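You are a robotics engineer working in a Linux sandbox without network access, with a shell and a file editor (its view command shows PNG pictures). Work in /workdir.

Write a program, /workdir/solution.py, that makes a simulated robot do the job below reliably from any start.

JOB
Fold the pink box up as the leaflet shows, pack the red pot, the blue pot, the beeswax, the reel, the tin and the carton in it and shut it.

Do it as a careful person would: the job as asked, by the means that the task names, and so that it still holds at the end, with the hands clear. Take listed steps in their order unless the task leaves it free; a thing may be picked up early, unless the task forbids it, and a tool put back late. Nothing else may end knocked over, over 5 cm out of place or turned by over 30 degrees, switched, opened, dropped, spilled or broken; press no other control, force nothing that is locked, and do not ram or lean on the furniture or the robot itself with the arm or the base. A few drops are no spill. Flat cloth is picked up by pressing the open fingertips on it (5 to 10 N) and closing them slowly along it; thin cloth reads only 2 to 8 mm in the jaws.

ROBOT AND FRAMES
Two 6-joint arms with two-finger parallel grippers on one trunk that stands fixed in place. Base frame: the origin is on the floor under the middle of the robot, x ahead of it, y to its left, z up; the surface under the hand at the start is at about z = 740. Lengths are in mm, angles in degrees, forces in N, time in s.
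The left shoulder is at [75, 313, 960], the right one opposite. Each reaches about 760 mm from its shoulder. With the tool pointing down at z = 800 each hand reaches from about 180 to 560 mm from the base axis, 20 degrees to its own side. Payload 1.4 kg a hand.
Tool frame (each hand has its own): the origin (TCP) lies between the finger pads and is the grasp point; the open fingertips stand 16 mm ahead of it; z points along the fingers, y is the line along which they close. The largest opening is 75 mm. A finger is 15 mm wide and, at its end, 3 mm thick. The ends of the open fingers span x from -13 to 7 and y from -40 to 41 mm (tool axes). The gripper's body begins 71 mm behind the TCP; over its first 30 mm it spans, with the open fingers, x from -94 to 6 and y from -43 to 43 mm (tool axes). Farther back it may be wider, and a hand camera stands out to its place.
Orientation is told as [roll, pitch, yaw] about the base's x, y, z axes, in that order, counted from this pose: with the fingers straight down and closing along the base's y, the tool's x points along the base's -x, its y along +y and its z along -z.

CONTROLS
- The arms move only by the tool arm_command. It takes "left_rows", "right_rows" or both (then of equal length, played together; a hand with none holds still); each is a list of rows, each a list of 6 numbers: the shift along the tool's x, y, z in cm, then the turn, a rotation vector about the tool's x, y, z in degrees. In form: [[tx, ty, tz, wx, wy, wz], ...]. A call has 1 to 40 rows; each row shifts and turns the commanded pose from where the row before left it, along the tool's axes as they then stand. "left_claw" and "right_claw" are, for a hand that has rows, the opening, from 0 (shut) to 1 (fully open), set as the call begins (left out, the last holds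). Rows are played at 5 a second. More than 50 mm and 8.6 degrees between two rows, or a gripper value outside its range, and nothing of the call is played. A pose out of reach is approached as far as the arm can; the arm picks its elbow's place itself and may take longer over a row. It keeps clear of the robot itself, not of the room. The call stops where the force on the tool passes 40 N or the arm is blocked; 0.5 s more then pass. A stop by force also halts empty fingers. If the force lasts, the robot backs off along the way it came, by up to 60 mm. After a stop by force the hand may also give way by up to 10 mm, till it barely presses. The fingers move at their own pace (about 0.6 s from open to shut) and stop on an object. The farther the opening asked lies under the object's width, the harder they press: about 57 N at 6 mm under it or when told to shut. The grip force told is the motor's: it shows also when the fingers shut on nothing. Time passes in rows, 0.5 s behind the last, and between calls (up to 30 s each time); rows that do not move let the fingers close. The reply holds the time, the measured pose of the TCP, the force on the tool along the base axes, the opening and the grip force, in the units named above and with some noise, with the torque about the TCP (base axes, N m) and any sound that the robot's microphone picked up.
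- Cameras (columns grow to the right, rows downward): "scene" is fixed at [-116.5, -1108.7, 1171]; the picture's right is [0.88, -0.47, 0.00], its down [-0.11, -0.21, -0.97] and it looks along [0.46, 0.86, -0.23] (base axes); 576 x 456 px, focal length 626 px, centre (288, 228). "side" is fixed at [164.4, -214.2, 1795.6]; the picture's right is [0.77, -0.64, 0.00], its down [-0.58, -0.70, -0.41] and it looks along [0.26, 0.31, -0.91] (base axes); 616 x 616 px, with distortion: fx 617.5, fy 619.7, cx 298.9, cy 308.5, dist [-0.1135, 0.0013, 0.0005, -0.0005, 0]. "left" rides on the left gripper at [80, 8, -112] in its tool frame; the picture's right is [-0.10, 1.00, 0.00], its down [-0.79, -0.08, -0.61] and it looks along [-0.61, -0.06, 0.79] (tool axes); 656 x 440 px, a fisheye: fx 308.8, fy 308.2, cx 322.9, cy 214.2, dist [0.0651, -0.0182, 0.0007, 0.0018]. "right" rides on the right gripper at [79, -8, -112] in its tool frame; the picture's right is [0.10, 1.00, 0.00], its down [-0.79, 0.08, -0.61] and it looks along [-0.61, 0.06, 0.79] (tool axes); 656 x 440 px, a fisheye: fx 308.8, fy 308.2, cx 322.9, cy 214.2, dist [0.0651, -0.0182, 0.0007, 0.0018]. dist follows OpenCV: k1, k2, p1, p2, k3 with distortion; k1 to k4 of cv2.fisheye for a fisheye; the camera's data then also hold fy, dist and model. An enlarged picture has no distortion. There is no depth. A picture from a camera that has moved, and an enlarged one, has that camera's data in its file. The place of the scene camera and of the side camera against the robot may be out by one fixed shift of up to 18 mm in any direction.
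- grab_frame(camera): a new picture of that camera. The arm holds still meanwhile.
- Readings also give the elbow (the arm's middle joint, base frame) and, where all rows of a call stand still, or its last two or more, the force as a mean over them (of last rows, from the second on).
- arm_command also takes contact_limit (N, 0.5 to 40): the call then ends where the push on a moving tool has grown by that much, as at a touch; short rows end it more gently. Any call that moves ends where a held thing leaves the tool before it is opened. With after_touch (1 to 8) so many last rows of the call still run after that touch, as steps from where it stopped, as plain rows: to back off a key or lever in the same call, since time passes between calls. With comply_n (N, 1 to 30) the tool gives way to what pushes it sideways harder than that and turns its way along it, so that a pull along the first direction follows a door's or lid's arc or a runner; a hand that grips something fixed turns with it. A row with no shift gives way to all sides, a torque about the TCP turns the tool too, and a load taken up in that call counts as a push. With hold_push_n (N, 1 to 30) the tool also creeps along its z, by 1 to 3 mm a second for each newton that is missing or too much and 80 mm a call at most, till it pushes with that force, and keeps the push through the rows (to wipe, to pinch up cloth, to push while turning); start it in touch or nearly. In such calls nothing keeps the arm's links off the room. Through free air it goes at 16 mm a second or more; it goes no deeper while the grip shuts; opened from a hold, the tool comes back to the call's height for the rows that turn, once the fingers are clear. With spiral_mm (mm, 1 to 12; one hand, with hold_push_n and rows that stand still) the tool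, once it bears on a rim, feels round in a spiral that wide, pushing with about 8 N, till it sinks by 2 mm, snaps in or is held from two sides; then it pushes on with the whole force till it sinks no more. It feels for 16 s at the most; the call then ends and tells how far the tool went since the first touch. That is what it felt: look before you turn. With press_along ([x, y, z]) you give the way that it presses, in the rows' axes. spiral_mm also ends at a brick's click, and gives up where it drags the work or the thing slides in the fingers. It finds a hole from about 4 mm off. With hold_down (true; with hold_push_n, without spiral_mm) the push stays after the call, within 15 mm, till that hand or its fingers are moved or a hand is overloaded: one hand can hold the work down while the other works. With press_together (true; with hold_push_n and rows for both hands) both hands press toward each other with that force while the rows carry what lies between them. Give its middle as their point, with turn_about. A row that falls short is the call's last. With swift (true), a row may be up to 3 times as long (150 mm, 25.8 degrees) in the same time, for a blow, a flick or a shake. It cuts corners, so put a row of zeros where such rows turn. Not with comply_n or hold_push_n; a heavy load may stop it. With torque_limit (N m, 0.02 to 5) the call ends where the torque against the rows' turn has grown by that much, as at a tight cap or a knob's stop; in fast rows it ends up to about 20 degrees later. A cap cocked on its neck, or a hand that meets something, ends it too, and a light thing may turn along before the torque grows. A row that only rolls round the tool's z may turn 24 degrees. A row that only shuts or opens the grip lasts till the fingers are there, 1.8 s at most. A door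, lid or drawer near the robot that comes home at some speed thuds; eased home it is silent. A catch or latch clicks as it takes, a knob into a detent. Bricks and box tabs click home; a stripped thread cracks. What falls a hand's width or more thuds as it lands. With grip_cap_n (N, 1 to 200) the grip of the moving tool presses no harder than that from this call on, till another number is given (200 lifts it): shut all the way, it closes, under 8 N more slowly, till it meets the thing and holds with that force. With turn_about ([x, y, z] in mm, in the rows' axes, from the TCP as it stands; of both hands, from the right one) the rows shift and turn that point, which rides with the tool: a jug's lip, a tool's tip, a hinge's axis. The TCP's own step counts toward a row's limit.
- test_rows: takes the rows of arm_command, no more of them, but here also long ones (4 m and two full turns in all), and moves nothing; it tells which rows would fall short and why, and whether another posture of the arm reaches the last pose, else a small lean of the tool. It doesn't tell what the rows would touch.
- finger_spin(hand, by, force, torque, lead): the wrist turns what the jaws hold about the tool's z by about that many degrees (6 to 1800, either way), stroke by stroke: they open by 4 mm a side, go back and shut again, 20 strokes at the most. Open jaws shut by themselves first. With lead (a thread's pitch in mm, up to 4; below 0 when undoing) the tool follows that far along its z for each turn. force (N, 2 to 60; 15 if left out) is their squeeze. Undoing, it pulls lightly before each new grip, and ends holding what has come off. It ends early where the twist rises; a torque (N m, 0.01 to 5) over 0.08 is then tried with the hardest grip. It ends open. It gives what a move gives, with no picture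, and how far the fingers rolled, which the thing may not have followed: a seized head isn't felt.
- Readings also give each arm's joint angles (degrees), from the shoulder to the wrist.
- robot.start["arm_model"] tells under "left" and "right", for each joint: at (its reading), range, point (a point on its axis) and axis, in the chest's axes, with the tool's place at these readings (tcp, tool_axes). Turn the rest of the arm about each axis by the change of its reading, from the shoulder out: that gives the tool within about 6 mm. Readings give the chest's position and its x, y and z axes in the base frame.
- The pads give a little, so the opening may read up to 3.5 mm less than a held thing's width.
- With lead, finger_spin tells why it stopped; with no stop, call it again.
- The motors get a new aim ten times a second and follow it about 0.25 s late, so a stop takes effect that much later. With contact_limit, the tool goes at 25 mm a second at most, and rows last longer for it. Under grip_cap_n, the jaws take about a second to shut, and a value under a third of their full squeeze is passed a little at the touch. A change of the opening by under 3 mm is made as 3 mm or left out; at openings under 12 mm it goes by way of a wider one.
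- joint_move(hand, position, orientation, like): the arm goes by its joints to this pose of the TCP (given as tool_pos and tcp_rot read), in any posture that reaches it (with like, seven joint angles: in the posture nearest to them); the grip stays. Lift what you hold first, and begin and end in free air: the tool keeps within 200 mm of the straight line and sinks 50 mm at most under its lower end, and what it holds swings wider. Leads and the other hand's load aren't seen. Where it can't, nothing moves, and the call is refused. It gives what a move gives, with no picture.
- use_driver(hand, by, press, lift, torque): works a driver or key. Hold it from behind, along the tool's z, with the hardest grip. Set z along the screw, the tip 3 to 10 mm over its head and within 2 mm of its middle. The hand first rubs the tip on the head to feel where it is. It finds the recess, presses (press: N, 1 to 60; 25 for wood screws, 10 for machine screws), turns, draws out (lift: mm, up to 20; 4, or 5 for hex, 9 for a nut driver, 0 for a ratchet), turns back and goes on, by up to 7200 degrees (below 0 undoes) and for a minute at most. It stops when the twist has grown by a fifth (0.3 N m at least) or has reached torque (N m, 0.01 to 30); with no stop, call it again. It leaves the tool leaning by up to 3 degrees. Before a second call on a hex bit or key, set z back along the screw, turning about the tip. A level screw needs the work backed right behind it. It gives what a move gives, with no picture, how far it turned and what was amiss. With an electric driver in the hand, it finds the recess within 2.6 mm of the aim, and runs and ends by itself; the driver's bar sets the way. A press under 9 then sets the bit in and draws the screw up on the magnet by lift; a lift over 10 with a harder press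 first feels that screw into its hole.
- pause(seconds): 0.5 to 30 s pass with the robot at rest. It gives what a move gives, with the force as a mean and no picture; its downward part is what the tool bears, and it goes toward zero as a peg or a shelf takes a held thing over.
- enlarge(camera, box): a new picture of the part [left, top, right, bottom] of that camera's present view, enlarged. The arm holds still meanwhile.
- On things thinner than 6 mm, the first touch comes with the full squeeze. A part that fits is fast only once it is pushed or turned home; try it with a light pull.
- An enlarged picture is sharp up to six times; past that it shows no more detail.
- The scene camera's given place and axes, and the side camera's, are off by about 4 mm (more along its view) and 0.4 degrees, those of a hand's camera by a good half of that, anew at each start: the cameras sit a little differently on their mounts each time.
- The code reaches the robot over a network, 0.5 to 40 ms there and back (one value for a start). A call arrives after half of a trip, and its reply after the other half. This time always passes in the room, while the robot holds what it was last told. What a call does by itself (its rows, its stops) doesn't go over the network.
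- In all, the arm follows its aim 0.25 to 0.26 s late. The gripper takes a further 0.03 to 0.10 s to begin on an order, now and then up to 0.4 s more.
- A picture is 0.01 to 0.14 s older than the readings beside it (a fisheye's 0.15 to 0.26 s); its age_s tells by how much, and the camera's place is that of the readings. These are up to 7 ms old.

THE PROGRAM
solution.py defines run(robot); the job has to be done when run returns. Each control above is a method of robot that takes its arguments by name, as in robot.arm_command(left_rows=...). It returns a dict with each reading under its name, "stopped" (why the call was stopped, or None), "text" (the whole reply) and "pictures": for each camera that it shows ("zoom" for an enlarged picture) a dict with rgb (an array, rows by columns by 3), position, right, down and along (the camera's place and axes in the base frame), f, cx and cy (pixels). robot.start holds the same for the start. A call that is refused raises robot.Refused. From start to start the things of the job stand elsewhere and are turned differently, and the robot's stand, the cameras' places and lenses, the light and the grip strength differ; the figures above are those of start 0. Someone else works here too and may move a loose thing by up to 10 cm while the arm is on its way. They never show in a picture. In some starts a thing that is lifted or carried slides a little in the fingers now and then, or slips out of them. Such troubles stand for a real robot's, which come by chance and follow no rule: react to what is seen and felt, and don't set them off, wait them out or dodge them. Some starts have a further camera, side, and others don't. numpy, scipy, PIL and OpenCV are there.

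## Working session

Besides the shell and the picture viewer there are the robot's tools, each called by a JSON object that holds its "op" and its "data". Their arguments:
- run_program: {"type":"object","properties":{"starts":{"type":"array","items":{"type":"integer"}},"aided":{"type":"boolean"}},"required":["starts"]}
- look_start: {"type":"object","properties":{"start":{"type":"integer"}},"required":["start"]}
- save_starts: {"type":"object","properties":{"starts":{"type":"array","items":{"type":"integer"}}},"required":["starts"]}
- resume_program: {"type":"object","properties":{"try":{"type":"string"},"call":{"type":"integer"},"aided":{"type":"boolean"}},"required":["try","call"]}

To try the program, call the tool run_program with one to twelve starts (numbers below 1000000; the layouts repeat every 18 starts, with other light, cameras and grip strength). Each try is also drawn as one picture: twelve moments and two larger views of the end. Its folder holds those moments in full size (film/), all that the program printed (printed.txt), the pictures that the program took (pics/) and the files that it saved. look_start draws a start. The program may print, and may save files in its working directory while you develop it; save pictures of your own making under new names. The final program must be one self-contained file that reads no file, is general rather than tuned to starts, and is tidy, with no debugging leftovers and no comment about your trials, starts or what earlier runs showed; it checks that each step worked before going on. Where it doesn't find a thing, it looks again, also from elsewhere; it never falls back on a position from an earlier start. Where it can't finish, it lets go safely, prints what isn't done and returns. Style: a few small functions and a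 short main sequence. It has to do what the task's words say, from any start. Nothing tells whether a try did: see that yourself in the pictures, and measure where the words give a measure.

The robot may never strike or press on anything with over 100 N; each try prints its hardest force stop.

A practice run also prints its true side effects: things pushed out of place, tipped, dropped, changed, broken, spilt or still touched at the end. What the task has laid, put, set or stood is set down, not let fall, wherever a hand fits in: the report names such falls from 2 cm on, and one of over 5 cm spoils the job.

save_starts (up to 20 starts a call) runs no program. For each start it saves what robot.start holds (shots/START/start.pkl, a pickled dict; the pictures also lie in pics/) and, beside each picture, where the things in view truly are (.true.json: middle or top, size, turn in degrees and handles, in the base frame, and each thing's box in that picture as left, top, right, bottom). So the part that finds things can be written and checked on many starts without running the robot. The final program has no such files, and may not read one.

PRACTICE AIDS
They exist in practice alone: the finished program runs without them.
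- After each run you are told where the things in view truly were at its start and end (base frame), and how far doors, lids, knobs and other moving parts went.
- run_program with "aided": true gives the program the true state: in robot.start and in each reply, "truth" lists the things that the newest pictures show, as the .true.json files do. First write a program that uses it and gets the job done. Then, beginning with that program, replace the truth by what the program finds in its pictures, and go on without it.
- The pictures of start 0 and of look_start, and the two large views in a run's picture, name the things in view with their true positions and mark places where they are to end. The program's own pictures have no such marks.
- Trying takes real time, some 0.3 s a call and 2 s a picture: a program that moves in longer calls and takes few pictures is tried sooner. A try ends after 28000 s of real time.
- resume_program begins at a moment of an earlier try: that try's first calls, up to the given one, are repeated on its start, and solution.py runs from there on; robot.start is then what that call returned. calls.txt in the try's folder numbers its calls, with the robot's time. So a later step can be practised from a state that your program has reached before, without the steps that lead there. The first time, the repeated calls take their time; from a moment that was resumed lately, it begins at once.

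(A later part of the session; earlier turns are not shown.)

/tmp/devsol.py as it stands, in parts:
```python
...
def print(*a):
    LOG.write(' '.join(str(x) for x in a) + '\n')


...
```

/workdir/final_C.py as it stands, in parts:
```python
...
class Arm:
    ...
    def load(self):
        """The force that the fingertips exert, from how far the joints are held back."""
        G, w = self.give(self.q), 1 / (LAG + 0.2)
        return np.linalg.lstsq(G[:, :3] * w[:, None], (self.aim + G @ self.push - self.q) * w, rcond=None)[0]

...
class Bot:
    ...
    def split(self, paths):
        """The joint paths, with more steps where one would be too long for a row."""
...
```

```bash
cd /workdir; cat runs/119_start134/pics/693_right.json | head -c 700; echo; python3 - <<'E'
import json,glob
for n in ('689','693','703','706','709','721'):
    j=json.load(open(f'runs/119_start134/pics/{n}_right.json')); print(n,{k:v for k,v in j.items() if k in('time_s','position','age_s','call')})
E
sed -n 615,668p runs/119_start134/calls.txt | tr '\n' ';'
```

```text
{"position": [410.1, -251.7, 947.9], "right": [-0.2315, 0.9728, -0.0034], "down": [0.4753, 0.1161, 0.8721], "along": [0.8488, 0.2003, -0.4893], "f": 308.8, "cx": 322.9, "cy": 214.2, "fy": 308.2, "dist": [0.0651, -0.0182, 0.0007, 0.0018], "model": "fisheye", "age_s": 0.195}
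689 {'position': [395.0, -172.5, 927.7], 'age_s': 0.18}
693 {'position': [410.1, -251.7, 947.9], 'age_s': 0.195}
703 {'position': [407.1, -252.6, 948.8], 'age_s': 0.2}
706 {'position': [395.1, -172.2, 927.5], 'age_s': 0.204}
709 {'position': [499.5, -315.8, 944.1], 'age_s': 0.206}
721 {'position': [394.3, -170.4, 928.7], 'age_s': 0.178}
615 1164.5 s arm_command;616 1165.6 s pause;617 1165.6 s grab_frame;618 1170.6 s arm_command;619 1171.6 s pause;620 1171.6 s grab_frame;621 1172.8 s arm_command;622 1174.8 s arm_command;623 1177.5 s arm_command;624 1179.0 s arm_command;625 1183.0 s arm_command;626 1185.3 s arm_command;627 1188.5 s arm_command;628 1189.7 s arm_command;629 1191.4 s arm_command;630 1192.7 s arm_command;631 1193.8 s pause;632 1193.8 s grab_frame;633 1198.2 s arm_command;634 1199.2 s pause;635 1199.2 s grab_frame;636 1200.4 s arm_command;637 1202.3 s arm_command;638 1205.5 s arm_command;639 1207.1 s arm_command;640 1208.2 s arm_command;641 1209.0 s arm_command;642 1210.1 s arm_command;643 1210.8 s joint_move;644 1211.8 s pause;645 1211.8 s grab_frame;646 1215.6 s arm_command;647 1216.6 s pause;648 1216.6 s grab_frame;649 1219.5 s arm_command;650 1220.5 s pause;651 1220.5 s grab_frame;652 1221.7 s arm_command;653 1223.6 s arm_command;654 1226.3 s arm_command;655 1227.9 s arm_command;656 1231.8 s arm_command;657 1234.2 s arm_command;658 1237.3 s arm_command;659 1238.7 s arm_command;660 1240.5 s arm_command;661 1241.9 s arm_command;662 1242.9 s pause;663 1242.9 s grab_frame;664 1246.9 s arm_command;665 1247.9 s pause;666 1247.9 s grab_frame;667 1249.0 s arm_command;668 1251.0 s arm_command;
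```

```bash
cd /workdir; for s in 127 129 137 130; do echo "== $s: $(grep joint_move runs/119_start$s/calls.txt | awk '{printf "%s@%s ", $1, $2}')"; done; sed -n 1,140p solution.py
```

```text
== 127: 2@4.4 3@5.2 163@273.4 182@306.8 323@629.5 332@656.1 478@952.7 538@1053.3 
== 129: 2@6.3 3@7.0 63@93.5 64@94.2 139@219.8 211@341.6 323@614.0 361@693.4 403@785.6 547@1077.3 607@1176.9 
== 137: 2@4.8 3@5.5 439@828.3 448@854.2 
== 130: 2@5.4 3@6.2 100@164.1 172@287.0 313@605.2 322@631.8 
"""Fold the pink box, pack the six things in it and shut it.

Everything is found with the two hand cameras, which are first calibrated, along with the arms, on the flat blank.
Lengths are in mm, angles in degrees and forces in N. In the box's frame the origin lies under the middle of its base,
U runs across it and V toward its lid. The "front" hand is the one on the side of the box's front wall, the "back" hand
the one on the side of its lid. A waypoint is a pose of the tool, or a pair of a pose and the push to exert there.
"""
import re
from itertools import islice, product

import cv2
import numpy as np
from scipy.optimize import least_squares
from scipy.spatial.transform import Rotation as Rot

HANDS = ('left', 'right')
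DOWN = np.diag([-1.0, 1.0, -1.0])
TABLE = 740.0
TIP = 16.0  # from the TCP to the fingertips
U, V, UP = np.eye(3)


class Failed(Exception):
    """A step that could not be brought about."""


# --- Geometry ---------------------------------------------------------------------------------------------------------


def rotv(v):
    return cv2.Rodrigues(np.radians(np.asarray(v, float)))[0]


def vec(R):
    return np.degrees(Rot.from_matrix(R).as_rotvec())


def unit(v):
    return np.asarray(v, float) / np.linalg.norm(v)


def pose(p, R=np.eye(3)):
    T = np.eye(4)
    T[:3, :3], T[:3, 3] = R, p
    return T


def inv(T):
    return pose(-T[:3, :3].T @ T[:3, 3], T[:3, :3].T)


def apply(T, X):
    return np.asarray(X, float) @ T[:3, :3].T + T[:3, 3]


def about(point, v):
    """A turn by the rotation vector v about a point."""
    R = rotv(v)
    return pose(point - R @ point, R)


def flat_pose(x, y, yaw):
    return pose([x, y, TABLE], rotv([0, 0, yaw]))


def rpy(r, p, y):
    return Rot.from_euler('xyz', [r, p, y], degrees=True).as_matrix() @ DOWN


def blend(A, B, t):
    return pose(A[:3, 3] + t * (B[:3, 3] - A[:3, 3]), A[:3, :3] @ rotv(t * vec(A[:3, :3].T @ B[:3, :3])))


def gap(A, B):
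    """The distance and the angle between two poses."""
    return np.linalg.norm(A[:3, 3] - B[:3, 3]), np.linalg.norm(vec(A[:3, :3].T @ B[:3, :3]))


def read_pose(r, h):
    return pose(r[h + '_tool_pos'], rpy(*r[h + '_tcp_rot']))


def cam_pose(pic):
    return pose(pic['position'], Rot.from_matrix(np.array([pic['right'], pic['down'], pic['along']]).T).as_matrix())


def project(pic, c):
    """Pixels of points given in the camera's frame."""
    x, y, z = c[..., 0], c[..., 1], c[..., 2]
    k = pic.get('dist')
    if pic.get('model') == 'fisheye':
        r = np.hypot(x, y) + 1e-9
        t = np.arctan2(r, z)
        s = t * (1 + t**2 * (k[0] + t**2 * (k[1] + t**2 * (k[2] + t**2 * k[3])))) / r
    else:
        s = 1 / np.maximum(z, 1.0)
        if k is not None:
            r2 = np.minimum((x * x + y * y) * s * s, 1.5)
            s = s * (1 + r2 * (k[0] + r2 * k[1]))
    return np.stack([pic['f'] * x * s + pic['cx'], pic.get('fy', pic['f']) * y * s + pic['cy']], -1)


def tool_at(tip, line, up, camera):
    """The tool's pose from the middle of its fingertips, its closing line, the way up it and its camera's side."""
    z = -unit(up)
    y = unit(line - z * np.dot(line, z))
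    y = y * np.sign(np.cross(y, z) @ camera)
    return pose(np.asarray(tip) - TIP * z, np.array([np.cross(y, z), y, z]).T)


def sin(a):
    return np.sin(np.radians(a))


def cos(a):
    return np.cos(np.radians(a))


def turned(a, b, angle):
    """The direction a, turned toward the direction b."""
    return a * cos(angle) + b * sin(angle)


def heading(angle):
    return turned(U, V, angle)


def bearing(d):
    return np.degrees(np.arctan2(d[1], d[0]))


# --- The arms ---------------------------------------------------------------------------------------------------------

REAL = [0, 1, 3, 4, 5, 6]  # the joints that move, of the seven that are read
LAG = np.array([0.15, 0.85, 0.55, 0.4, 0.42, 0.4])  # how far friction keeps each joint behind its command
STIFF = np.array([70, 70, 70, 11, 11, 10.0])  # N m per radian
ELBOW_LEAST = 16  # just short of a stretched arm
NO_PUSH = np.zeros(6)
PALE = np.array([1.06, 1, 0.91])  # the table's colour in a balanced picture
```

```bash
cd /workdir; cat dev/f_sk.py
```

```text
# Moves about the box

def named(kind, s):
    return kind + '+-'[int(s < 0)]


def other(h):
    return HANDS[h == 'left']


def own(bot, h):
    """The box's axis that points to this hand's side."""
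    return V if h == bot.back else -V


def near(bot):
    """The box's axis that points to the robot."""
    return -U * np.sign(bot.box[0, 0])


def finger(bot, tip, line, up, camera, half=0.0, force=(0, 0, 0)):
    """A waypoint in the box's frame: the fingertip `half` along the closing line lies at tip and exerts force."""
    R = bot.box[:3, :3]
    F = R @ np.asarray(force, float)
    return bot.box @ tool_at(tip - line * half, line, up, camera), np.r_[F, np.cross(R @ line * half, F)]


def claw(h, opening):
    return {} if opening is None else {h + '_claw': float(np.clip(opening / 75, 0, 1))}


def move(bot, h, way, opening=None, **options):
    return bot.go(**{h: way}, **claw(h, opening), **options)


def reach(bot, h, way, opening=None, **options):
    """Bring the hand to a waypoint through free air."""
    for _ in range(2):
        there = bot.swing(**{h: way[0] if isinstance(way, tuple) else way}, **claw(h, opening), grip_cap_n=200, **options)
        bot.anchor(h)
        if there:
            return


def reaches(bot, h, T, margin=6):
    return bot.arms[h].posture(T, margin) is not None


def track(bot, h, way, most=5):
    """Follow waypoints against a resistance that is only roughly known, making up for the lag as it shows."""
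    arm, more = bot.arms[h], np.zeros(6)
    for T, push in way:
        move(bot, h, (T, push + more), step=8)
        report(bot, f'  track {rnd(bot.box[:3, :3].T @ (push + more)[:3])}', bot.box, [h])
        more[:3] += 0.7 * (arm.load - (push + more)[:3])
        more *= min(1, most / (np.linalg.norm(more) + 1e-6))


def hold(bot, h, v, lean=30, press=20, u=0, arc=()):
    """Pin the box to the table with the shut fingertips, which come down by way of the arc's points."""
    def at(z, f=0, v=v):
        return finger(bot, np.array([u, v, z]), V, turned(UP, own(bot, h), lean), near(bot), 0, -f * UP)

    above = [at(z, 0, v) for _, v, z in arc] or [at(100)]
    reach(bot, h, above[0], 0)
    move(bot, h, above[1:] + [at(15), at(9), at(5), at(2), at(3, press)], step=20, hold=1)
    bot.held = h, at(3, press)[1]
    report(bot, 'hold', bot.box, [h])


def let_go(bot, h):
    bot.held = None
    move(bot, h, [pose([0, 0, z]) @ bot.arms[h].now for z in (3, 100)], step=25)
    park(bot, h)


def park(bot, h):
    T = pose([270, 400 * bot.arms[h].side, 930], DOWN)
    if gap(bot.arms[h].goal, T)[0] > 10:
        reach(bot, h, T)


def look(bot, h, v, groups, side=None, height=95):
    """Look at the box from over the place v along it, and note its pose and the angles of the creases named."""
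    lean, side = (18, own(bot, h)) if side is None else (8, side)
    names = [n for group in groups for n in group.split()]
    for z in (height, height / 2 + 122):
        reach(bot, h, finger(bot, np.array([0, v, z]) + (lean < 10) * 0.4 * (z - 95) * side, np.cross(UP, side), turned(UP, side, lean), side), 75, hold=2)
        view, eye = View(bot.picture(h)), bot.arms[h].eye()
        keep(bot, 'look', h, view.pic, names=names, groups=groups, hulls=[g.hull(5) for g in bot.goods])
        for hull in [g.hull(5) for g in bot.goods] + ([apply(bot.box, TRAY)] if v > 200 else []):
            view.hide(apply(inv(eye), hull))
        C, angles, wrong = rough_fit(view, inv(bot.box) @ eye, bot.angles, [group.split() for group in groups])
        if wrong < 0.08 + 0.06 * (angles['lid'] > 45):
            C, bot.angles = fine_fit(view, C, angles, names)
            B = eye @ inv(C)
            bot.box = flat_pose(*B[:2, 3], bearing(B[:, 0]))
            told(bot, names, wrong)
            return view.pic, eye
        print('   look failed', keep.n, round(wrong, 3))
    raise Failed('the box does not look as it should')


def drag(bot, goal):
    """Slide the blank under two fingertips, which go further than it has to because they creep on it."""
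    start, ways, far = bot.box, {}, {}
    end = pose(blend(start, goal, 1.2)[:3, 3], blend(start, goal, 1.35)[:3, :3])
    for h, v in ((bot.front, -20), (bot.back, 225)):
        spot = np.array([0, v, CARD]) + near(bot) * np.clip(apply(blend(start, goal, 0.4), [0, v, 0])[0] - 345, -40, 40)
        home = max(((bot.arms[h].points[0] - apply(B, spot)) * [1, 1, 0] for B in (start, end)), key=np.linalg.norm)
        up, side = turned(UP, unit(home), np.clip(np.linalg.norm(home) / 4 - 105, 0, 35)), heading(115 * bot.arms[h].side)
        ways[h] = [tool_at(apply(blend(start, end, t), spot), np.cross(up, side), up, side) for t in np.linspace(0, 1, 4 + int(gap(start, end)[0] / 30))]
        far[h] = gap(ways[h][0], ways[h][-1])[0]
    press = {h: (4 + 6 * far[h] / max(far.values())) * UP for h in HANDS}
    bot.swing(**{h: pose(60 * UP) @ way[0] for h, way in ways.items()}, left_claw=0, right_claw=0)
    bot.go(**{h: [pose(10 * UP) @ way[0], way[0], (way[0], -press[h])] for h, way in ways.items()}, step=12)
    pull = {h: 0.25 * press[h][2] * unit(way[1][:3, 3] - way[0][:3, 3]) for h, way in ways.items()}
    for i in [*range(1, len(ways[h]))] + [-1] * 6:
        bot.go(**{h: (way[i], pull[h] - press[h]) for h, way in ways.items()}, step=12)
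        report(bot, f'drag {rnd(pull["left"]*10)} {rnd(pull["right"]*10)}', goal)
        lag = {h: (apply(way[i], TIP * UP) - apply(bot.arms[h].now, TIP * UP)) * [1, 1, 0] for h, way in ways.items()}
        if i < 0 and max(map(np.linalg.norm, lag.values())) < 4:
            break
        pull = {h: pull[h] + 0.13 * lag[h] for h in HANDS}
        pull = {h: f * min(1, press[h][2] / np.linalg.norm(f)) for h, f in pull.items()}
    bot.go(**{h: [(way[-1], -press[h]), way[-1], pose(80 * UP) @ way[-1]] for h, way in ways.items()})
    bot.box = goal


# Folding

class Crease:
    """The crease of a panel that lies on the table, in the box's frame, and how the hand h works on it."""

    def __init__(self, name, h, point, out, width, camera, roll, tilts=(0, 0)):
        self.name, self.point, self.out, self.width = name, np.array([*point, 0.0]), out, width
        self.h, self.camera, self.roll, self.tilts = h, camera, roll, tilts


def pry(bot, c, press=20):
    """One finger stands inside the crease, the other presses the panel's edge and lifts it."""
    arm, angle = bot.arms[c.h], bot.angles[c.name]
    inside = 7 + angle / 4
    span = inside + c.width * cos(angle)

    def at(w, roll, f=press, lift=0, share=0):
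        line, tilt = turned(c.out, UP, roll), np.interp(roll, (20, 48), c.tilts)
        foot = c.point - inside * c.out + (CARD + lift + 4 * sin(tilt)) * UP
        return finger(bot, foot + share * w * line, line, turned(turned(UP, -c.out, roll), c.camera, tilt), c.camera, (share - 0.5) * w, -f * UP)

    wide = min(75, span + 10)
    reach(bot, c.h, at(wide, 8, 0, 70), wide)
    move(bot, c.h, [at(wide, -3.5, 0, z) for z in (45, 12, 7, 3, 0, -3)] + [at(wide, -3.5, 8, -1, 0.4)], step=15)
    report(bot, 'landed', bot.box, [c.h])
    move(bot, c.h, at(span - 2, -3.5, 8, -1, 0.4), span - 2, hold=1)
    report(bot, 'closed', bot.box, [c.h])
    move(bot, c.h, at(span - 2, -3.5, press, 0, 0.25))
    move(bot, c.h, at(span - 3, -3.5, press, 0, 0.25), 0, hold=3, grip_cap_n=14)
    report(bot, 'pry', bot.box, [c.h])
    for roll in np.arange(1, 4) * c.roll / 3:
        move(bot, c.h, at(arm.opening - 1, roll), turn=2.5)
        report(bot, f'rolled {roll:.0f}', bot.box, [c.h])
        if arm.opening < c.width / 2:
            break
    move(bot, c.h, at(arm.opening, roll / 3, 10), turn=5)
    move(bot, c.h, at(0.5 * (arm.opening + wide), roll / 3, 8), wide, grip_cap_n=200)
    move(bot, c.h, [at(wide, roll / 6, 3), at(wide, 0, 0, 10), at(wide, 2, 0, 45), at(wide, 8, 0, 70)])


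def sweep(bot, c, peak, press):
    """Bring a panel that stands off the table up and over with one finger, and press its crease."""
    angle, r = bot.angles[c.name], c.width - 9

    def at(x, z, f=(0, 0)):
        tilt = np.interp(x / c.width, (0.55, 0.85), (0, 4 + 2 * c.out @ near(bot)))
        line, up = turned(c.out, -UP, tilt), turned(turned(UP, c.out, tilt), c.camera, 10)
        return finger(bot, c.point + x * c.out + z * UP, line, up, c.camera, 37.5, f[0] * c.out + f[1] * UP)

    def on(t, f):
        if t < 90:
            return at(c.width * cos(t) + 1.5 * sin(t), max(3, c.width * sin(t) - 9), (-f, 0))
        return at(r * cos(t) + 1.5 * sin(t), 1.5 + r * sin(t) - 1.5 * cos(t), (-f * sin(t), f * cos(t)))

    x = c.width * cos(angle) + 13
    reach(bot, c.h, at(x, 75), 75)
    move(bot, c.h, [at(x, max(3, c.width * sin(angle) - 12)), on(angle, 0), on(angle, 1)], step=15)
    report(bot, 'at', bot.box, [c.h])
    track(bot, c.h, [on(t, min(1.5 + t / 38, (t - angle) / 8)) for t in (35, 55, 75, 95, 112, 126, 138) if angle + 5 < t <= peak])
    if not press:
        return move(bot, c.h, [on(90, 0), on(70, 0), on(40, 0), at(45, 80)], step=15)
    move(bot, c.h, (on(peak, 0)[0], at(0, 0, (-0.15 * press, -press))[1]), hold=1)
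    report(bot, f'f={press}', bot.box, [c.h])
    move(bot, c.h, [on(peak - 10, 3), on(125, 1), on(105, 0), at(6, c.width), at(12, 80)], step=15)


def crease(bot, c, check, goal, peak, press, ajar=12):
    """Pry a panel up till it is ajar, and fold it over till it rests at goal or beyond."""
    for _ in range(8):
        if bot.angles[c.name] >= goal:
            return
        if bot.angles[c.name] < ajar:
            pry(bot, c)
        else:
            sweep(bot, c, peak, press)
            peak, press = min(peak + 4, 165), min(press + 4, 24) * (press > 0)
        check()
    raise Failed(f'the {c.name} does not stay folded')


def fold_sides(bot):
    """Stand both side walls up."""
    h = bot.front
    check = lambda: look(bot, h, -90, ['side+', 'side-', 'fear+', 'fear-'])
    hold(bot, bot.back, 62, u=15 * near(bot)[0])
    check()
    for s in -near(bot)[0] * np.array([1, -1]):
        c = Crease(named('side', s), h, (76.5 * s, -45), s * U, 48, -V, 42, (0, 22) if s == near(bot)[0] else (10, 5))
        crease(bot, c, check, 87, 152, 22)
    let_go(bot, bot.back)


def on_ear(bot, name, spot, up, camera, angle, lift=0):
    """The tool's pose with the fingers on both faces of an ear, given on the flat blank."""
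    T = panel_poses({'side+': 92, 'side-': 92, name: angle})[name]
    R = T[:3, :3]
    return bot.box @ tool_at(apply(T, [*spot, CARD / 2]) + lift * R @ up, R[:, 2], R @ up, R @ camera)


def turn_ear(bot, h, kind, s):
    """Take an ear by its faces and turn it in as far as the wrist goes."""
    name, d = named(kind, s), own(bot, h)
    angle, ways = bot.angles[name], []
    for camera in (d, -d):
        at = lambda t, lift=0, camera=camera: on_ear(bot, name, (s * 107, d[1] * 120), s * U, camera, t, lift)
        span = [t for t in np.linspace(angle, 145, 25) if reaches(bot, h, at(t)) and reaches(bot, h, at(t, 45))]
        if span and span[0] < angle + 32:
            ways.append((span[np.argmax(np.diff(span + [999]) > 12)], span[0], at))
    if not ways:
        raise Failed(f'the {name} is out of reach')
    peak, first, at = max(ways, key=lambda way: way[0])
    rest = 0.6 * (peak - 20)
    askew = lambda lift: pose(at(angle, lift)[:3, 3], at(first)[:3, :3])
    reach(bot, h, askew(45), 30 + (first - angle) / 4)
    move(bot, h, [askew(0), at(first)], step=15)
    move(bot, h, at(first), 0, hold=3)
    report(bot, f'pinched {name} {angle:.0f} {first:.0f} {peak:.0f}', bot.box, [h])
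    move(bot, h, [at(t) for a, b in ((first, peak), (peak, rest)) for t in [*np.linspace(a, b, int(abs(b - a) / 6) + 2), b]])
    move(bot, h, at(rest), 24, hold=1)
    move(bot, h, at(rest, 45), step=15)


def set_ear(bot, h, kind, s):
    """Lead an ear on with one finger, then squeeze it against its side wall so that it stays square."""
    d, wide = own(bot, h), 56
    def at(angle, z=31, f=0):
        along, out = turned(d, -s * U, angle), turned(s * U, d, angle)
        tip = 76.5 * s * U + 78.6 * d + 41 * along + np.interp(angle, (90, 135), (7, 3)) * out + z * UP
        return finger(bot, tip, s * U, turned(UP, d, 25), d, -wide / 2, -f * out)
    angle = bot.angles[named(kind, s)]
    reach(bot, h, at(angle - 22, 85), wide)
    move(bot, h, [at(angle - 22), at(angle)] + [at(t, f=1.2) for t in range(90, 136, 15)], step=12, hold=1)
    report(bot, 'led', bot.box, [h])
    move(bot, h, at(135), 0, hold=5)
    report(bot, 'squeezed', bot.box, [h])
    move(bot, h, at(135), wide, hold=2)
    move(bot, h, [at(t) for t in (120, 105, 90, 75)] + [at(75, 85)], step=15)


def fold_ears(bot, h, kind):
    """Turn in both ears at this hand's end of the box."""
    d, ears = own(bot, h)[1], [kind + '+', kind + '-']
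    park(bot, h)
    hold(bot, other(h), -d * 112)
    for _ in range(6):
        look(bot, h, d * 75, ['side+', 'side-', *ears])
        if min(bot.angles[n] for n in ears) >= 84:
            park(bot, h)
            let_go(bot, other(h))
            return
        for s, name in zip((1, -1), ears):
            if bot.angles[name] < 84:
                (turn_ear if bot.angles[name] < 55 else set_ear)(bot, h, kind, s)
    raise Failed('the ears do not stay turned in')


def raise_front(bot, h, camera):
    """Slide the lower finger under the front and stand the front wall up."""
    def at(x, z, f=(0, 0), lean=50):
        return finger(bot, np.array([0, -81.5 - x, z]), turned(V, UP, lean), turned(UP, -V, lean), camera, -37.5, [0, f[0], f[1]])
    reach(bot, h, at(116, 60, lean=45), 75)
    move(bot, h, [at(114, 6), at(112, 1, (0, -5)), at(101, 1, (2, -5)), at(90, 1, (2, -4))], step=10, hold=1)
    report(bot, 'edge', bot.box, [h])
    for w in (at(84, 25, (1, 1)), at(60, 35, (1, 1)), at(32, 37, (1.5, 1.5), 45), at(10, 40, (3, 1), 45)):
        move(bot, h, w, step=8)
        report(bot, 'front', bot.box, [h])
    move(bot, h, [at(35, 45, lean=45), at(125, 60, lean=45)], step=12)
    report(bot, 'front rest', bot.box, [h])


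def roll_front(bot, h, camera):
    """With one finger behind the front wall, press the inner wall down with the other."""
    def at(a, b, f=(0, 0)):
        A, B = (np.array([0, -81.5 + p[0], p[1]]) for p in (a, b))
        line = unit(A - B)
        return finger(bot, (A + B) / 2, line, np.cross(U, line), camera, 0, [0, *f]), np.linalg.norm(A - B)

    def on(front, total, r=35):
        T = panel_poses({'front': front, 'roll': total})['inner']
        return apply(T, [0, -135.5 - r, 0])[1:] + [81.5, 0]

    front, total = bot.angles['front'], bot.angles['roll']
    pair = lambda a, f=(0, 0): at(a, a - [39, 39], f)[0]
    wall = lambda a: np.array([-1.5 - 20 * cos(a), 20])
    if total < 80:
        first = on(front, total)
        reach(bot, h, pair(first + [-45, 20]), 55)
        move(bot, h, [pair(first - [30, 0]), pair(first)], step=15)
        steps = ((65, total + 8, (0.5, 0)), (83, total + 18, (1.5, -0.5)), (83, 45, (1, -2)), (80, 70, (0, -4)))
        move(bot, h, [pair(on(a, t), f) for a, t, f in steps], step=8)
        report(bot, 'up', bot.box, [h])
    else:
        (T, _), w = at(on(front, total, 37) + [6, 8], wall(front) - [8, 0])
        reach(bot, h, T @ pose(-70 * UP), w)
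        move(bot, h, T, step=15)
    for a, t in ((82, 90), (82, 105), (84, 120), (86, 135), (88, 150)):
        if t > min(total, 140):
            way, w = at(on(a, t, 37), wall(a), (-1.5, -5))
            move(bot, h, way, w, turn=4, hold=1)
            report(bot, f'roll {t} w={w:.0f}', bot.box, [h])
    move(bot, h, at((20, 16), (-1.5, 16), (0, -2))[0], 21, hold=1)
    report(bot, 'low', bot.box, [h])


def lock_front(bot, h, camera, clicks):
    """Squeeze the two walls together, and stroke the inner one down with a light grip till its tabs click home."""
    at = lambda z, f=0, v=-78.5: finger(bot, np.array([0, v, z]), V, UP, camera, 0, -f * UP)
    high = at(30, -1, -77.5)
    for cap in (7, 9, 6, 12):
        for _ in range(3):
            move(bot, h, high, 19, grip_cap_n=200)
            move(bot, h, high, 0, hold=3)
            report(bot, 'squeeze', bot.box, [h])
            move(bot, h, high, 0, hold=3, grip_cap_n=cap - 3)
            report(bot, 'eased', bot.box, [h])
            if bot.reply[h + '_grip_force'] < 20:
                break
        move(bot, h, [at(27, 8), at(12, 2 * cap + 2)], 0, step=4, hold=2, grip_cap_n=cap)
        report(bot, 'stroke', bot.box, [h])
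        move(bot, h, at(14))
        if bot.clicks >= clicks:
            break
    move(bot, h, at(14, 0, -74), 30, hold=2, grip_cap_n=200)
    report(bot, 'open', bot.box, [h])
    move(bot, h, at(75, 0, -74), step=15)


def seat_front(bot, h):
    """Press on the top of the rolled wall till its tabs are home."""
    on = lambda z, f=0: finger(bot, np.array([0, -75, z]), U, UP, -V, 0, -f * UP)
    reach(bot, h, on(75), 60)
    move(bot, h, [on(58), on(53), on(48), on(48, 22)], hold=2, step=10)
    report(bot, 'seated', bot.box, [h])
    move(bot, h, [on(52), on(90)])


def fold_front(bot):
    """Stand the front wall up, roll it over the ears and lock its tabs in the slots."""
    h, clicks, roll = bot.front, bot.clicks + 2, 29
    hold(bot, bot.back, 34, 20, u=16 * near(bot)[0])
    raised = False
    for _ in range(12):
        look(bot, h, -120, ['front roll'], near(bot))
        front, total = bot.angles['front'], bot.angles['front'] + bot.angles['roll']
        if front > 80 and (bot.clicks >= clicks or total > 260):
            bot.angles['roll'] = 180.0
            park(bot, h)
            let_go(bot, bot.back)
            return
        if front > 30:
            checkpoint(bot, 'raised')
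            roll_front(bot, h, near(bot))
            lock_front(bot, h, near(bot), clicks)
            if bot.clicks > clicks - 2:
                seat_front(bot, h)
        elif total > 25 or total > 6 and not raised:
            raise_front(bot, h, near(bot))
            raised = True
        else:
            pry(bot, Crease('roll', h, (0, -129.5), -V, 53.2, near(bot), roll), 18)
            roll, raised = min(roll + 3, 35), False
    raise Failed('the front wall is not locked')
```

```bash
cd /workdir; python3 - <<'E'
def show(s,a,b):
    L=[l.split() for l in open(f'runs/119_start{s}/calls.txt')]
    t=[float(l[1]) for l in L]
    print(s,' '.join(f"{L[i][0]}:{L[i][3][0]}{t[i]-t[i-1]:.1f}" for i in range(a,b)))
show(129,36,70)
show(137,395,450)
show(127,280,334)
show(130,270,324)
E
```

```text
129 37:g0.0 38:a2.0 39:p1.0 40:g0.0 41:p1.1 42:g0.0 43:a2.0 44:p1.0 45:g0.0 46:p1.0 47:g0.0 48:a14.9 49:a3.2 50:a1.1 51:a1.2 52:a1.3 53:a2.2 54:a1.2 55:a0.7 56:a0.7 57:a0.8 58:a0.7 59:a0.7 60:a0.9 61:a3.4 62:a2.0 63:j0.7 64:j0.7 65:p1.1 66:g0.0 67:p1.6 68:g0.0 69:a4.4 70:p1.0
137 396:a0.9 397:a2.0 398:a1.3 399:a1.8 400:a1.8 401:a1.9 402:a1.8 403:a0.9 404:a2.2 405:a1.3 406:p1.0 407:g0.1 408:a3.7 409:a3.5 410:a1.4 411:a1.3 412:a1.4 413:a1.1 414:a2.8 415:a2.7 416:p1.1 417:g0.0 418:a4.1 419:a1.3 420:a3.8 421:a1.2 422:a1.3 423:a1.3 424:a1.4 425:a1.5 426:a1.9 427:a0.9 428:a1.8 429:a1.3 430:a0.8 431:a3.4 432:a1.3 433:a1.4 434:a3.3 435:a2.8 436:a1.1 437:a1.6 438:a3.7 439:j0.8 440:a4.8 441:a3.9 442:a4.2 443:p1.0 444:g0.0 445:a3.7 446:a4.0 447:a3.6 448:j0.7 449:a4.8 450:p1.0
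127 281:a2.6 282:a3.8 283:a0.9 284:a2.0 285:a1.3 286:a1.8 287:a1.3 288:a1.9 289:a2.3 290:a0.9 291:a2.2 292:a1.4 293:p1.0 294:g0.1 295:a4.0 296:a3.6 297:a1.4 298:a1.3 299:a1.4 300:a1.2 301:a2.8 302:a2.7 303:p1.1 304:g0.0 305:a4.3 306:a1.5 307:a3.8 308:a1.2 309:a1.3 310:a1.4 311:a1.3 312:a1.6 313:a1.4 314:a2.2 315:a3.4 316:a1.3 317:a1.4 318:a3.4 319:a2.7 320:a1.2 321:a1.5 322:a3.6 323:j0.7 324:a4.9 325:a4.0 326:a4.1 327:p1.1 328:g0.0 329:a4.2 330:a4.2 331:a3.4 332:j0.7 333:a5.1 334:p1.1
130 271:a2.5 272:a3.8 273:a0.9 274:a2.0 275:a1.3 276:a1.8 277:a1.3 278:a1.4 279:a1.7 280:a0.9 281:a2.2 282:a1.3 283:p1.0 284:g0.0 285:a4.1 286:a3.5 287:a1.4 288:a1.3 289:a1.3 290:a1.2 291:a2.7 292:a2.8 293:p1.0 294:g0.0 295:a4.3 296:a1.4 297:a3.7 298:a1.1 299:a1.3 300:a1.4 301:a1.3 302:a2.1 303:a1.3 304:a1.9 305:a3.4 306:a1.3 307:a1.4 308:a3.3 309:a2.8 310:a1.1 311:a1.5 312:a3.6 313:j0.7 314:a4.8 315:a4.0 316:a4.1 317:p1.1 318:g0.0 319:a4.1 320:a4.2 321:a3.6 322:j0.7 323:a4.2 324:p1.0
```

```bash
cd /workdir; cmp solution.py final_C.py && cat > solution.py <<'E'
def run(robot):
    s = robot.start
    print('stopped:', s['stopped'])
    print({k: s[k] for k in s if k.endswith(('tool_pos', 'wrist_force', 'opening'))})
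E
echo ok
```

```text
ok
```

{"op": "resume_program", "data": {"try": "119_start129", "call": 60, "aided": false}}

```text
start 129: the program ran to its end; ended at 87 s after 0 calls; force stops 1, the hardest at 40 N; side effects: kit box is still touched; kit box lid is still touched; kit box left side is still touched; picture: runs/120_start129/film.png
truly, at the start (base frame, mm): pink box middle [401.0, 26.0, 741.0], turned 29.0 degrees; red pot middle [600.0, 359.0, 751.0], turned -87.0 degrees; pink box inside top [400.0, 27.0, 743.0], turned 29.0 degrees; blue pot middle [676.0, 117.0, 751.0], turned 113.0 degrees; beeswax middle [611.0, -129.0, 749.0], turned -129.0 degrees; reel middle [589.0, 82.0, 750.0], turned 80.0 degrees; tin middle [605.0, 295.0, 749.0], turned 70.0 degrees; carton middle [639.0, -10.0, 750.0], turned -139.0 degrees; teal peg bar middle [436.0, -478.0, 753.0], turned -87.0 degrees; pink peg bar middle [486.0, -482.0, 753.0], turned 88.0 degrees; pink peg bar middle [536.0, -478.0, 753.0], turned -89.0 degrees; purple t-shirt middle [447.0, 719.0, 765.0], its own corners (two of the hem, then the upper outer ends) [[380.0, 717.0, 742.0], [446.0, 694.0, 767.0], [424.0, 799.0, 741.0], [426.0, 641.0, 741.0]], the middle of its top edge [517.0, 791.0, 741.0], 20% lying open; yellow peg bar middle [586.0, -482.0, 753.0], turned -87.0 degrees; teal peg bar middle [636.0, -478.0, 753.0], turned -92.0 degrees; pink box lid flap middle [255.0, 290.0, 741.0], turned to 0.0 degrees (shut 90.0, open 0.0); stud rail middle [654.0, -608.0, 748.0], turned -1.0 degrees
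truly, at the end (base frame, mm): pink box middle [399.0, -32.0, 741.0], turned 5.0 degrees; red pot middle [600.0, 359.0, 751.0], turned -87.0 degrees; pink box inside top [399.0, -30.0, 743.0], turned 5.0 degrees; blue pot middle [676.0, 117.0, 751.0], turned 113.0 degrees; beeswax middle [611.0, -129.0, 749.0], turned -129.0 degrees; reel middle [589.0, 82.0, 750.0], turned 80.0 degrees; tin middle [605.0, 295.0, 749.0], turned 70.0 degrees; carton middle [639.0, -10.0, 750.0], turned -139.0 degrees; pink box right lid wing middle [470.0, 185.0, 742.0], turned to 0.5 degrees (shut 90.0, open 0.0); pink box left side middle [299.0, -41.0, 742.0], turned to 0.3 degrees (shut 90.0, open 0.0); pink box lid middle [380.0, 173.0, 741.0], turned to 0.0 degrees (shut 90.0, open 0.0); pink box left front ear middle [309.0, -148.0, 742.0], turned to 0.1 degrees (shut 90.0, open 0.0); pink box right back ear middle [489.0, 82.0, 742.0], turned to 0.3 degrees (shut 90.0, open 0.0); pink box front wall middle [409.0, -137.0, 742.0], turned to 0.0 degrees (shut 90.0, open 0.0); pink box back wall middle [389.0, 73.0, 741.0], turned to -0.0 degrees (shut 90.0, open 0.0); pink box lid flap middle [371.0, 269.0, 742.0], turned to 0.5 degrees (shut 90.0, open 0.0)
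truly, parts that move: pink box lid flap turns from 90 (shut) to 0 (open) degrees: 0 at the start, 0 to 0.5 on the way, 0.5 at the end; pink box lid turns from 90 (shut) to 0 (open) degrees: -0 at the start, -0 to -0 on the way, 0 at the end; pink box left front ear turns from 90 (shut) to 0 (open) degrees: -0 at the start, -0 to 0.1 on the way, 0.1 at the end; pink box left side turns from 90 (shut) to 0 (open) degrees: -0 at the start, -0 to 0.4 on the way, 0.3 at the end; pink box back wall turns from 90 (shut) to 0 (open) degrees: -0 at the start, -0 to -0 on the way, -0 at the end; pink box left lid wing turns from 90 (shut) to 0 (open) degrees: 0 at the start, 0 to 0.6 on the way, 0.6 at the end; pink box left back ear turns from 90 (shut) to 0 (open) degrees: 0 at the start, 0 to 0 on the way, 0 at the end; pink box right lid wing turns from 90 (shut) to 0 (open) degrees: 0 at the start, 0 to 0.5 on the way, 0.5 at the end
stopped: None
{'left_tool_pos': [434.5, 167.2, 756.8], 'left_wrist_force': [-1.9, 5.0, 10.7], 'left_opening': 0.0, 'right_tool_pos': [332.6, -72.2, 758.5], 'right_wrist_force': [-1.1, 0.2, 6.3], 'right_opening': 0.0}
```

{"op": "resume_program", "data": {"try": "119_start137", "call": 430, "aided": false}}

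```text
start 137: the program ran to its end; ended at 809 s after 0 calls; force stops 1, the hardest at 40 N; side effects: kit box is still touched; picture: runs/121_start137/film.png
truly, at the start (base frame, mm): pink box middle [307.0, 42.0, 741.0], turned -12.0 degrees; red pot middle [547.0, 51.0, 751.0], turned -177.0 degrees; pink box inside top [308.0, 43.0, 743.0], turned -12.0 degrees; blue pot middle [491.0, -21.0, 751.0], turned -96.0 degrees; beeswax middle [432.0, -231.0, 749.0], turned -154.0 degrees; reel middle [560.0, -120.0, 750.0], turned 85.0 degrees; tin middle [303.0, -294.0, 749.0], turned 46.0 degrees; carton middle [479.0, -148.0, 750.0], turned 46.0 degrees; pink box left side middle [209.0, 63.0, 741.0], turned to -0.0 degrees (shut 90.0, open 0.0); pink box back wall middle [330.0, 145.0, 741.0], turned to -0.0 degrees (shut 90.0, open 0.0); pink box left back ear middle [232.0, 166.0, 741.0], turned to 0.0 degrees (shut 90.0, open 0.0); pink box front wall middle [285.0, -62.0, 741.0], turned to -0.0 degrees (shut 90.0, open 0.0); pink box left front ear middle [186.0, -42.0, 741.0], turned to -0.0 degrees (shut 90.0, open 0.0); pink box right side middle [406.0, 20.0, 741.0], turned to -0.0 degrees (shut 90.0, open 0.0); pink box inner wall middle [273.0, -115.0, 741.0], turned to 0.0 degrees (shut 90.0, open 0.0); pink box wall top middle [279.0, -88.0, 741.0], turned to -0.0 degrees (shut 90.0, open 0.0)
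truly, at the end (base frame, mm): pink box middle [384.0, -36.0, 741.0], turned -1.0 degrees; red pot middle [569.0, 48.0, 751.0], turned -177.0 degrees; pink box inside top [385.0, -34.0, 743.0], turned -1.0 degrees; blue pot middle [526.0, -219.0, 751.0], turned -119.0 degrees; beeswax middle [529.0, -302.0, 749.0], turned -151.0 degrees; reel middle [571.0, -157.0, 750.0], turned 81.0 degrees; tin middle [582.0, -264.0, 749.0], turned 123.0 degrees; carton middle [576.0, -39.0, 750.0], turned 27.0 degrees; pink box wall top middle [383.0, -114.0, 791.0], turned to 69.8 degrees (shut 90.0, open 0.0); pink box inner wall middle [383.0, -110.0, 768.0], turned to 108.2 degrees (shut 90.0, open 0.0); pink box front wall middle [383.0, -117.0, 766.0], turned to 89.8 degrees (shut 90.0, open 0.0); pink box left front ear middle [335.0, -113.0, 766.0], turned to 89.6 degrees (shut 90.0, open 0.0); pink box right front ear middle [430.0, -115.0, 766.0], turned to 89.6 degrees (shut 90.0, open 0.0); pink box left back ear middle [337.0, 43.0, 766.0], turned to 91.6 degrees (shut 90.0, open 0.0); pink box back wall middle [387.0, 70.0, 742.0], turned to 0.1 degrees (shut 90.0, open 0.0); pink box right back ear middle [436.0, 43.0, 766.0], turned to 86.0 degrees (shut 90.0, open 0.0)
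truly, parts that move: pink box left side turns from 90 (shut) to 0 (open) degrees: -0 at the start, -0 to 156.2 on the way, 86.3 at the end; pink box back wall turns from 90 (shut) to 0 (open) degrees: -0 at the start, -0.5 to 1.4 on the way, 0.1 at the end; pink box left back ear turns from 90 (shut) to 0 (open) degrees: 0 at the start, -58.9 to 172.1 on the way, 91.6 at the end; pink box front wall turns from 90 (shut) to 0 (open) degrees: -0 at the start, -0.3 to 90.6 on the way, 89.8 at the end; pink box left front ear turns from 90 (shut) to 0 (open) degrees: -0 at the start, -59 to 172.1 on the way, 89.6 at the end; pink box right side turns from 90 (shut) to 0 (open) degrees: -0 at the start, -0 to 148.7 on the way, 85.6 at the end; pink box inner wall turns from 90 (shut) to 0 (open) degrees: 0 at the start, 0 to 109.6 on the way, 108.2 at the end; pink box wall top turns from 90 (shut) to 0 (open) degrees: -0 at the start, -1 to 97.8 on the way, 69.8 at the end
stopped: stopped in row 1 (left hand): the force on the tool passed its limit at 40 N (the readings are from after the stop); the commanded pose is now the measured one
{'left_tool_pos': [368.3, -5.7, 761.1], 'left_wrist_force': [0.1, 0.6, 0.7], 'left_opening': 0.0, 'right_tool_pos': [382.6, -110.7, 785.3], 'right_wrist_force': [-1.7, -0.4, -0.1], 'right_opening': 18.6}
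```

```bash
cd /workdir; cp final_C.py solution.py; md5sum solution.py runs/119_start127/solution.py
```

```text
c7620502bbd54ade7a6086c1dfac8dc5  solution.py
c7620502bbd54ade7a6086c1dfac8dc5  runs/119_start127/solution.py
```

{"op": "run_program", "data": {"starts": [139,140,141,142,143,144,145,146,147,148,149,150], "aided": false}}

```text
start 139: the program ran to its end; ended at 1437 s after 751 calls; force stops 0; side effects: none; picture: runs/122_start139/film.png
truly, at the start (base frame, mm): pink box middle [424.0, -62.0, 741.0], turned 14.0 degrees; red pot middle [666.0, 247.0, 751.0], turned 114.0 degrees; pink box inside top [424.0, -61.0, 743.0], turned 14.0 degrees; blue pot middle [684.0, -33.0, 751.0], turned -118.0 degrees; beeswax middle [643.0, -243.0, 749.0], turned -15.0 degrees; reel middle [586.0, 102.0, 750.0], turned -136.0 degrees; tin middle [755.0, -243.0, 749.0], turned -14.0 degrees; carton middle [690.0, -113.0, 750.0], turned -94.0 degrees; pink box left front ear middle [353.0, -191.0, 741.0], turned to -0.0 degrees (shut 90.0, open 0.0); pink box left side middle [327.0, -86.0, 741.0], turned to -0.0 degrees (shut 90.0, open 0.0); pink box front wall middle [450.0, -165.0, 741.0], turned to -0.0 degrees (shut 90.0, open 0.0); pink box wall top middle [456.0, -191.0, 741.0], turned to -0.0 degrees (shut 90.0, open 0.0); pink box inner wall middle [463.0, -218.0, 741.0], turned to 0.0 degrees (shut 90.0, open 0.0); pink box left back ear middle [301.0, 16.0, 741.0], turned to 0.0 degrees (shut 90.0, open 0.0); pink box right front ear middle [548.0, -142.0, 741.0], turned to -0.0 degrees (shut 90.0, open 0.0); pink box right side middle [522.0, -38.0, 741.0], turned to -0.0 degrees (shut 90.0, open 0.0)
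truly, at the end (base frame, mm): pink box middle [394.0, -40.0, 741.0], turned 2.0 degrees; red pot middle [426.0, 15.0, 754.0], turned 102.0 degrees; pink box inside top [394.0, -38.0, 743.0], turned 2.0 degrees; blue pot middle [365.0, 11.0, 754.0], turned 12.0 degrees; beeswax middle [365.0, -27.0, 752.0], turned 68.0 degrees; reel middle [421.0, -29.0, 753.0], turned -121.0 degrees; tin middle [436.0, -71.0, 752.0], turned 73.0 degrees; carton middle [375.0, -65.0, 753.0], turned 3.0 degrees; pink box lid middle [394.0, -33.0, 786.0], turned to 94.8 degrees (shut 90.0, open 0.0); pink box left lid wing middle [324.0, -38.0, 768.0], turned to 93.8 degrees (shut 90.0, open 0.0); pink box left side middle [318.0, -42.0, 766.0], turned to 89.6 degrees (shut 90.0, open 0.0); pink box wall top middle [397.0, -118.0, 790.0], turned to 87.0 degrees (shut 90.0, open 0.0); pink box left back ear middle [342.0, 37.0, 766.0], turned to 90.1 degrees (shut 90.0, open 0.0); pink box left front ear middle [350.0, -120.0, 766.0], turned to 89.6 degrees (shut 90.0, open 0.0); pink box back wall middle [391.0, 43.0, 766.0], turned to 87.6 degrees (shut 90.0, open 0.0); pink box inner wall middle [397.0, -114.0, 766.0], turned to 92.1 degrees (shut 90.0, open 0.0)
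truly, parts that move: pink box left front ear turns from 90 (shut) to 0 (open) degrees: -0 at the start, -76 to 172.1 on the way, 89.6 at the end; pink box left side turns from 90 (shut) to 0 (open) degrees: -0 at the start, -0 to 160.7 on the way, 89.6 at the end; pink box front wall turns from 90 (shut) to 0 (open) degrees: -0 at the start, -0.2 to 90.6 on the way, 89.4 at the end; pink box wall top turns from 90 (shut) to 0 (open) degrees: -0 at the start, -0 to 98.4 on the way, 87 at the end; pink box inner wall turns from 90 (shut) to 0 (open) degrees: 0 at the start, 0 to 110.7 on the way, 92.1 at the end; pink box left back ear turns from 90 (shut) to 0 (open) degrees: 0 at the start, -76 to 172.1 on the way, 90.1 at the end; pink box right front ear turns from 90 (shut) to 0 (open) degrees: -0 at the start, -35.9 to 172.1 on the way, 89.6 at the end; pink box right side turns from 90 (shut) to 0 (open) degrees: -0 at the start, -0 to 148.6 on the way, 89.8 at the end
The box is folded, packed and shut.

start 140: the program ran to its end; ended at 1348 s after 729 calls; force stops 0; side effects: none; picture: runs/122_start140/film.png
truly, at the start (base frame, mm): pink box middle [288.0, -92.0, 741.0], turned 17.0 degrees; red pot middle [436.0, 96.0, 751.0], turned 14.0 degrees; pink box inside top [287.0, -91.0, 743.0], turned 17.0 degrees; blue pot middle [499.0, -81.0, 751.0], turned -133.0 degrees; beeswax middle [481.0, -156.0, 749.0], turned 38.0 degrees; reel middle [466.0, 20.0, 750.0], turned -159.0 degrees; tin middle [560.0, 40.0, 749.0], turned 65.0 degrees; carton middle [500.0, -267.0, 750.0], turned 54.0 degrees; purple t-shirt middle [347.0, 519.0, 765.0], its own corners (two of the hem, then the upper outer ends) [[280.0, 517.0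, 742.0], [346.0, 494.0, 767.0], [324.0, 599.0, 741.0], [326.0, 441.0, 741.0]], the middle of its top edge [417.0, 591.0, 741.0], 20% lying open; pink box front wall middle [318.0, -194.0, 741.0], turned to -0.0 degrees (shut 90.0, open 0.0); pink box wall top middle [326.0, -220.0, 741.0], turned to -0.0 degrees (shut 90.0, open 0.0); pink box inner wall middle [334.0, -246.0, 741.0], turned to 0.0 degrees (shut 90.0, open 0.0); pink box right front ear middle [415.0, -167.0, 741.0], turned to -0.0 degrees (shut 90.0, open 0.0); pink box left front ear middle [222.0, -224.0, 741.0], turned to -0.0 degrees (shut 90.0, open 0.0); pink box right side middle [384.0, -64.0, 741.0], turned to -0.0 degrees (shut 90.0, open 0.0); pink box left side middle [191.0, -121.0, 741.0], turned to -0.0 degrees (shut 90.0, open 0.0)
truly, at the end (base frame, mm): pink box middle [394.0, -37.0, 741.0], turned 0.0 degrees; red pot middle [428.0, 10.0, 754.0], turned 56.0 degrees; pink box inside top [394.0, -36.0, 743.0], turned 0.0 degrees; blue pot middle [367.0, 12.0, 754.0], turned -69.0 degrees; beeswax middle [366.0, -31.0, 752.0], turned 119.0 degrees; reel middle [421.0, -34.0, 753.0], turned -106.0 degrees; tin middle [433.0, -74.0, 752.0], turned 105.0 degrees; pink box lid middle [394.0, -30.0, 787.0], turned to 94.6 degrees (shut 90.0, open 0.0); pink box left lid wing middle [323.0, -33.0, 768.0], turned to 93.4 degrees (shut 90.0, open 0.0); purple t-shirt middle [347.0, 519.0, 765.0], its own corners (two of the hem, then the upper outer ends) [[280.0, 517.0, 742.0], [346.0, 494.0, 767.0], [324.0, 599.0, 741.0], [326.0, 441.0, 741.0]], the middle of its top edge [417.0, 591.0, 741.0], 20% lying open; pink box left side middle [318.0, -37.0, 766.0], turned to 90.2 degrees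 (shut 90.0, open 0.0); pink box wall top middle [394.0, -116.0, 790.0], turned to 87.9 degrees (shut 90.0, open 0.0); pink box left back ear middle [345.0, 41.0, 765.0], turned to 89.9 degrees (shut 90.0, open 0.0); pink box left front ear middle [347.0, -116.0, 765.0], turned to 89.6 degrees (shut 90.0, open 0.0); pink box inner wall middle [394.0, -112.0, 766.0], turned to 91.7 degrees (shut 90.0, open 0.0); pink box lid flap middle [394.0, -108.0, 764.0], turned to 84.6 degrees (shut 90.0, open 0.0)
truly, parts that move: pink box front wall turns from 90 (shut) to 0 (open) degrees: -0 at the start, -0.2 to 90.6 on the way, 89.4 at the end; pink box wall top turns from 90 (shut) to 0 (open) degrees: -0 at the start, -0.4 to 98.1 on the way, 87.9 at the end; pink box inner wall turns from 90 (shut) to 0 (open) degrees: 0 at the start, 0 to 107.8 on the way, 91.7 at the end; pink box right front ear turns from 90 (shut) to 0 (open) degrees: -0 at the start, -37.5 to 172.1 on the way, 89.6 at the end; pink box left front ear turns from 90 (shut) to 0 (open) degrees: -0 at the start, -77.3 to 172.1 on the way, 89.6 at the end; pink box right side turns from 90 (shut) to 0 (open) degrees: -0 at the start, -0 to 148.9 on the way, 89.1 at the end; pink box left side turns from 90 (shut) to 0 (open) degrees: -0 at the start, -0 to 160.9 on the way, 90.2 at the end; pink box right lid wing turns from 90 (shut) to 0 (open) degrees: 0 at the start, 0 to 172 on the way, 97.8 at the end
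The box is folded, packed and shut.

start 141: the program ran to its end; ended at 1477 s after 805 calls; force stops 1, the hardest at 40 N; side effects: none; picture: runs/122_start141/film.png
truly, at the start (base frame, mm): pink box middle [404.0, 57.0, 741.0], turned 10.0 degrees; red pot middle [595.0, -12.0, 751.0], turned 144.0 degrees; pink box inside top [404.0, 58.0, 743.0], turned 10.0 degrees; blue pot middle [632.0, 244.0, 751.0], turned -16.0 degrees; beeswax middle [653.0, -191.0, 749.0], turned 149.0 degrees; reel middle [719.0, 375.0, 750.0], turned -98.0 degrees; tin middle [609.0, -107.0, 749.0], turned 29.0 degrees; carton middle [610.0, 83.0, 750.0], turned 93.0 degrees; pink box left front ear middle [325.0, -67.0, 741.0], turned to -0.0 degrees (shut 90.0, open 0.0); pink box inner wall middle [433.0, -101.0, 741.0], turned to 0.0 degrees (shut 90.0, open 0.0); pink box wall top middle [428.0, -74.0, 741.0], turned to -0.0 degrees (shut 90.0, open 0.0); pink box front wall middle [423.0, -48.0, 741.0], turned to -0.0 degrees (shut 90.0, open 0.0); pink box left side middle [305.0, 38.0, 741.0], turned to -0.0 degrees (shut 90.0, open 0.0); purple t-shirt middle [447.0, 669.0, 765.0], its own corners (two of the hem, then the upper outer ends) [[380.0, 667.0, 742.0], [446.0, 644.0, 767.0], [424.0, 749.0, 741.0], [426.0, 591.0, 741.0]], the middle of its top edge [517.0, 741.0, 741.0], 20% lying open; pink box lid flap middle [350.0, 354.0, 741.0], turned to 0.0 degrees (shut 90.0, open 0.0); pink box right front ear middle [523.0, -31.0, 741.0], turned to -0.0 degrees (shut 90.0, open 0.0)
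truly, at the end (base frame, mm): pink box middle [414.0, -37.0, 741.0], turned 2.0 degrees; red pot middle [446.0, 14.0, 754.0], turned -152.0 degrees; pink box inside top [414.0, -36.0, 743.0], turned 2.0 degrees; blue pot middle [385.0, 12.0, 754.0], turned -33.0 degrees; beeswax middle [384.0, -30.0, 752.0], turned -123.0 degrees; reel middle [440.0, -34.0, 753.0], turned -112.0 degrees; tin middle [451.0, -74.0, 752.0], turned 100.0 degrees; carton middle [392.0, -72.0, 753.0], turned 180.0 degrees; pink box lid middle [414.0, -30.0, 786.0], turned to 94.9 degrees (shut 90.0, open 0.0); pink box left lid wing middle [343.0, -35.0, 768.0], turned to 93.3 degrees (shut 90.0, open 0.0); pink box left side middle [338.0, -40.0, 766.0], turned to 90.1 degrees (shut 90.0, open 0.0); pink box wall top middle [417.0, -116.0, 790.0], turned to 88.4 degrees (shut 90.0, open 0.0); pink box left back ear middle [362.0, 40.0, 765.0], turned to 89.4 degrees (shut 90.0, open 0.0); pink box left front ear middle [370.0, -117.0, 765.0], turned to 89.6 degrees (shut 90.0, open 0.0); pink box inner wall middle [417.0, -112.0, 766.0], turned to 90.7 degrees (shut 90.0, open 0.0); pink box lid flap middle [416.0, -107.0, 763.0], turned to 84.8 degrees (shut 90.0, open 0.0)
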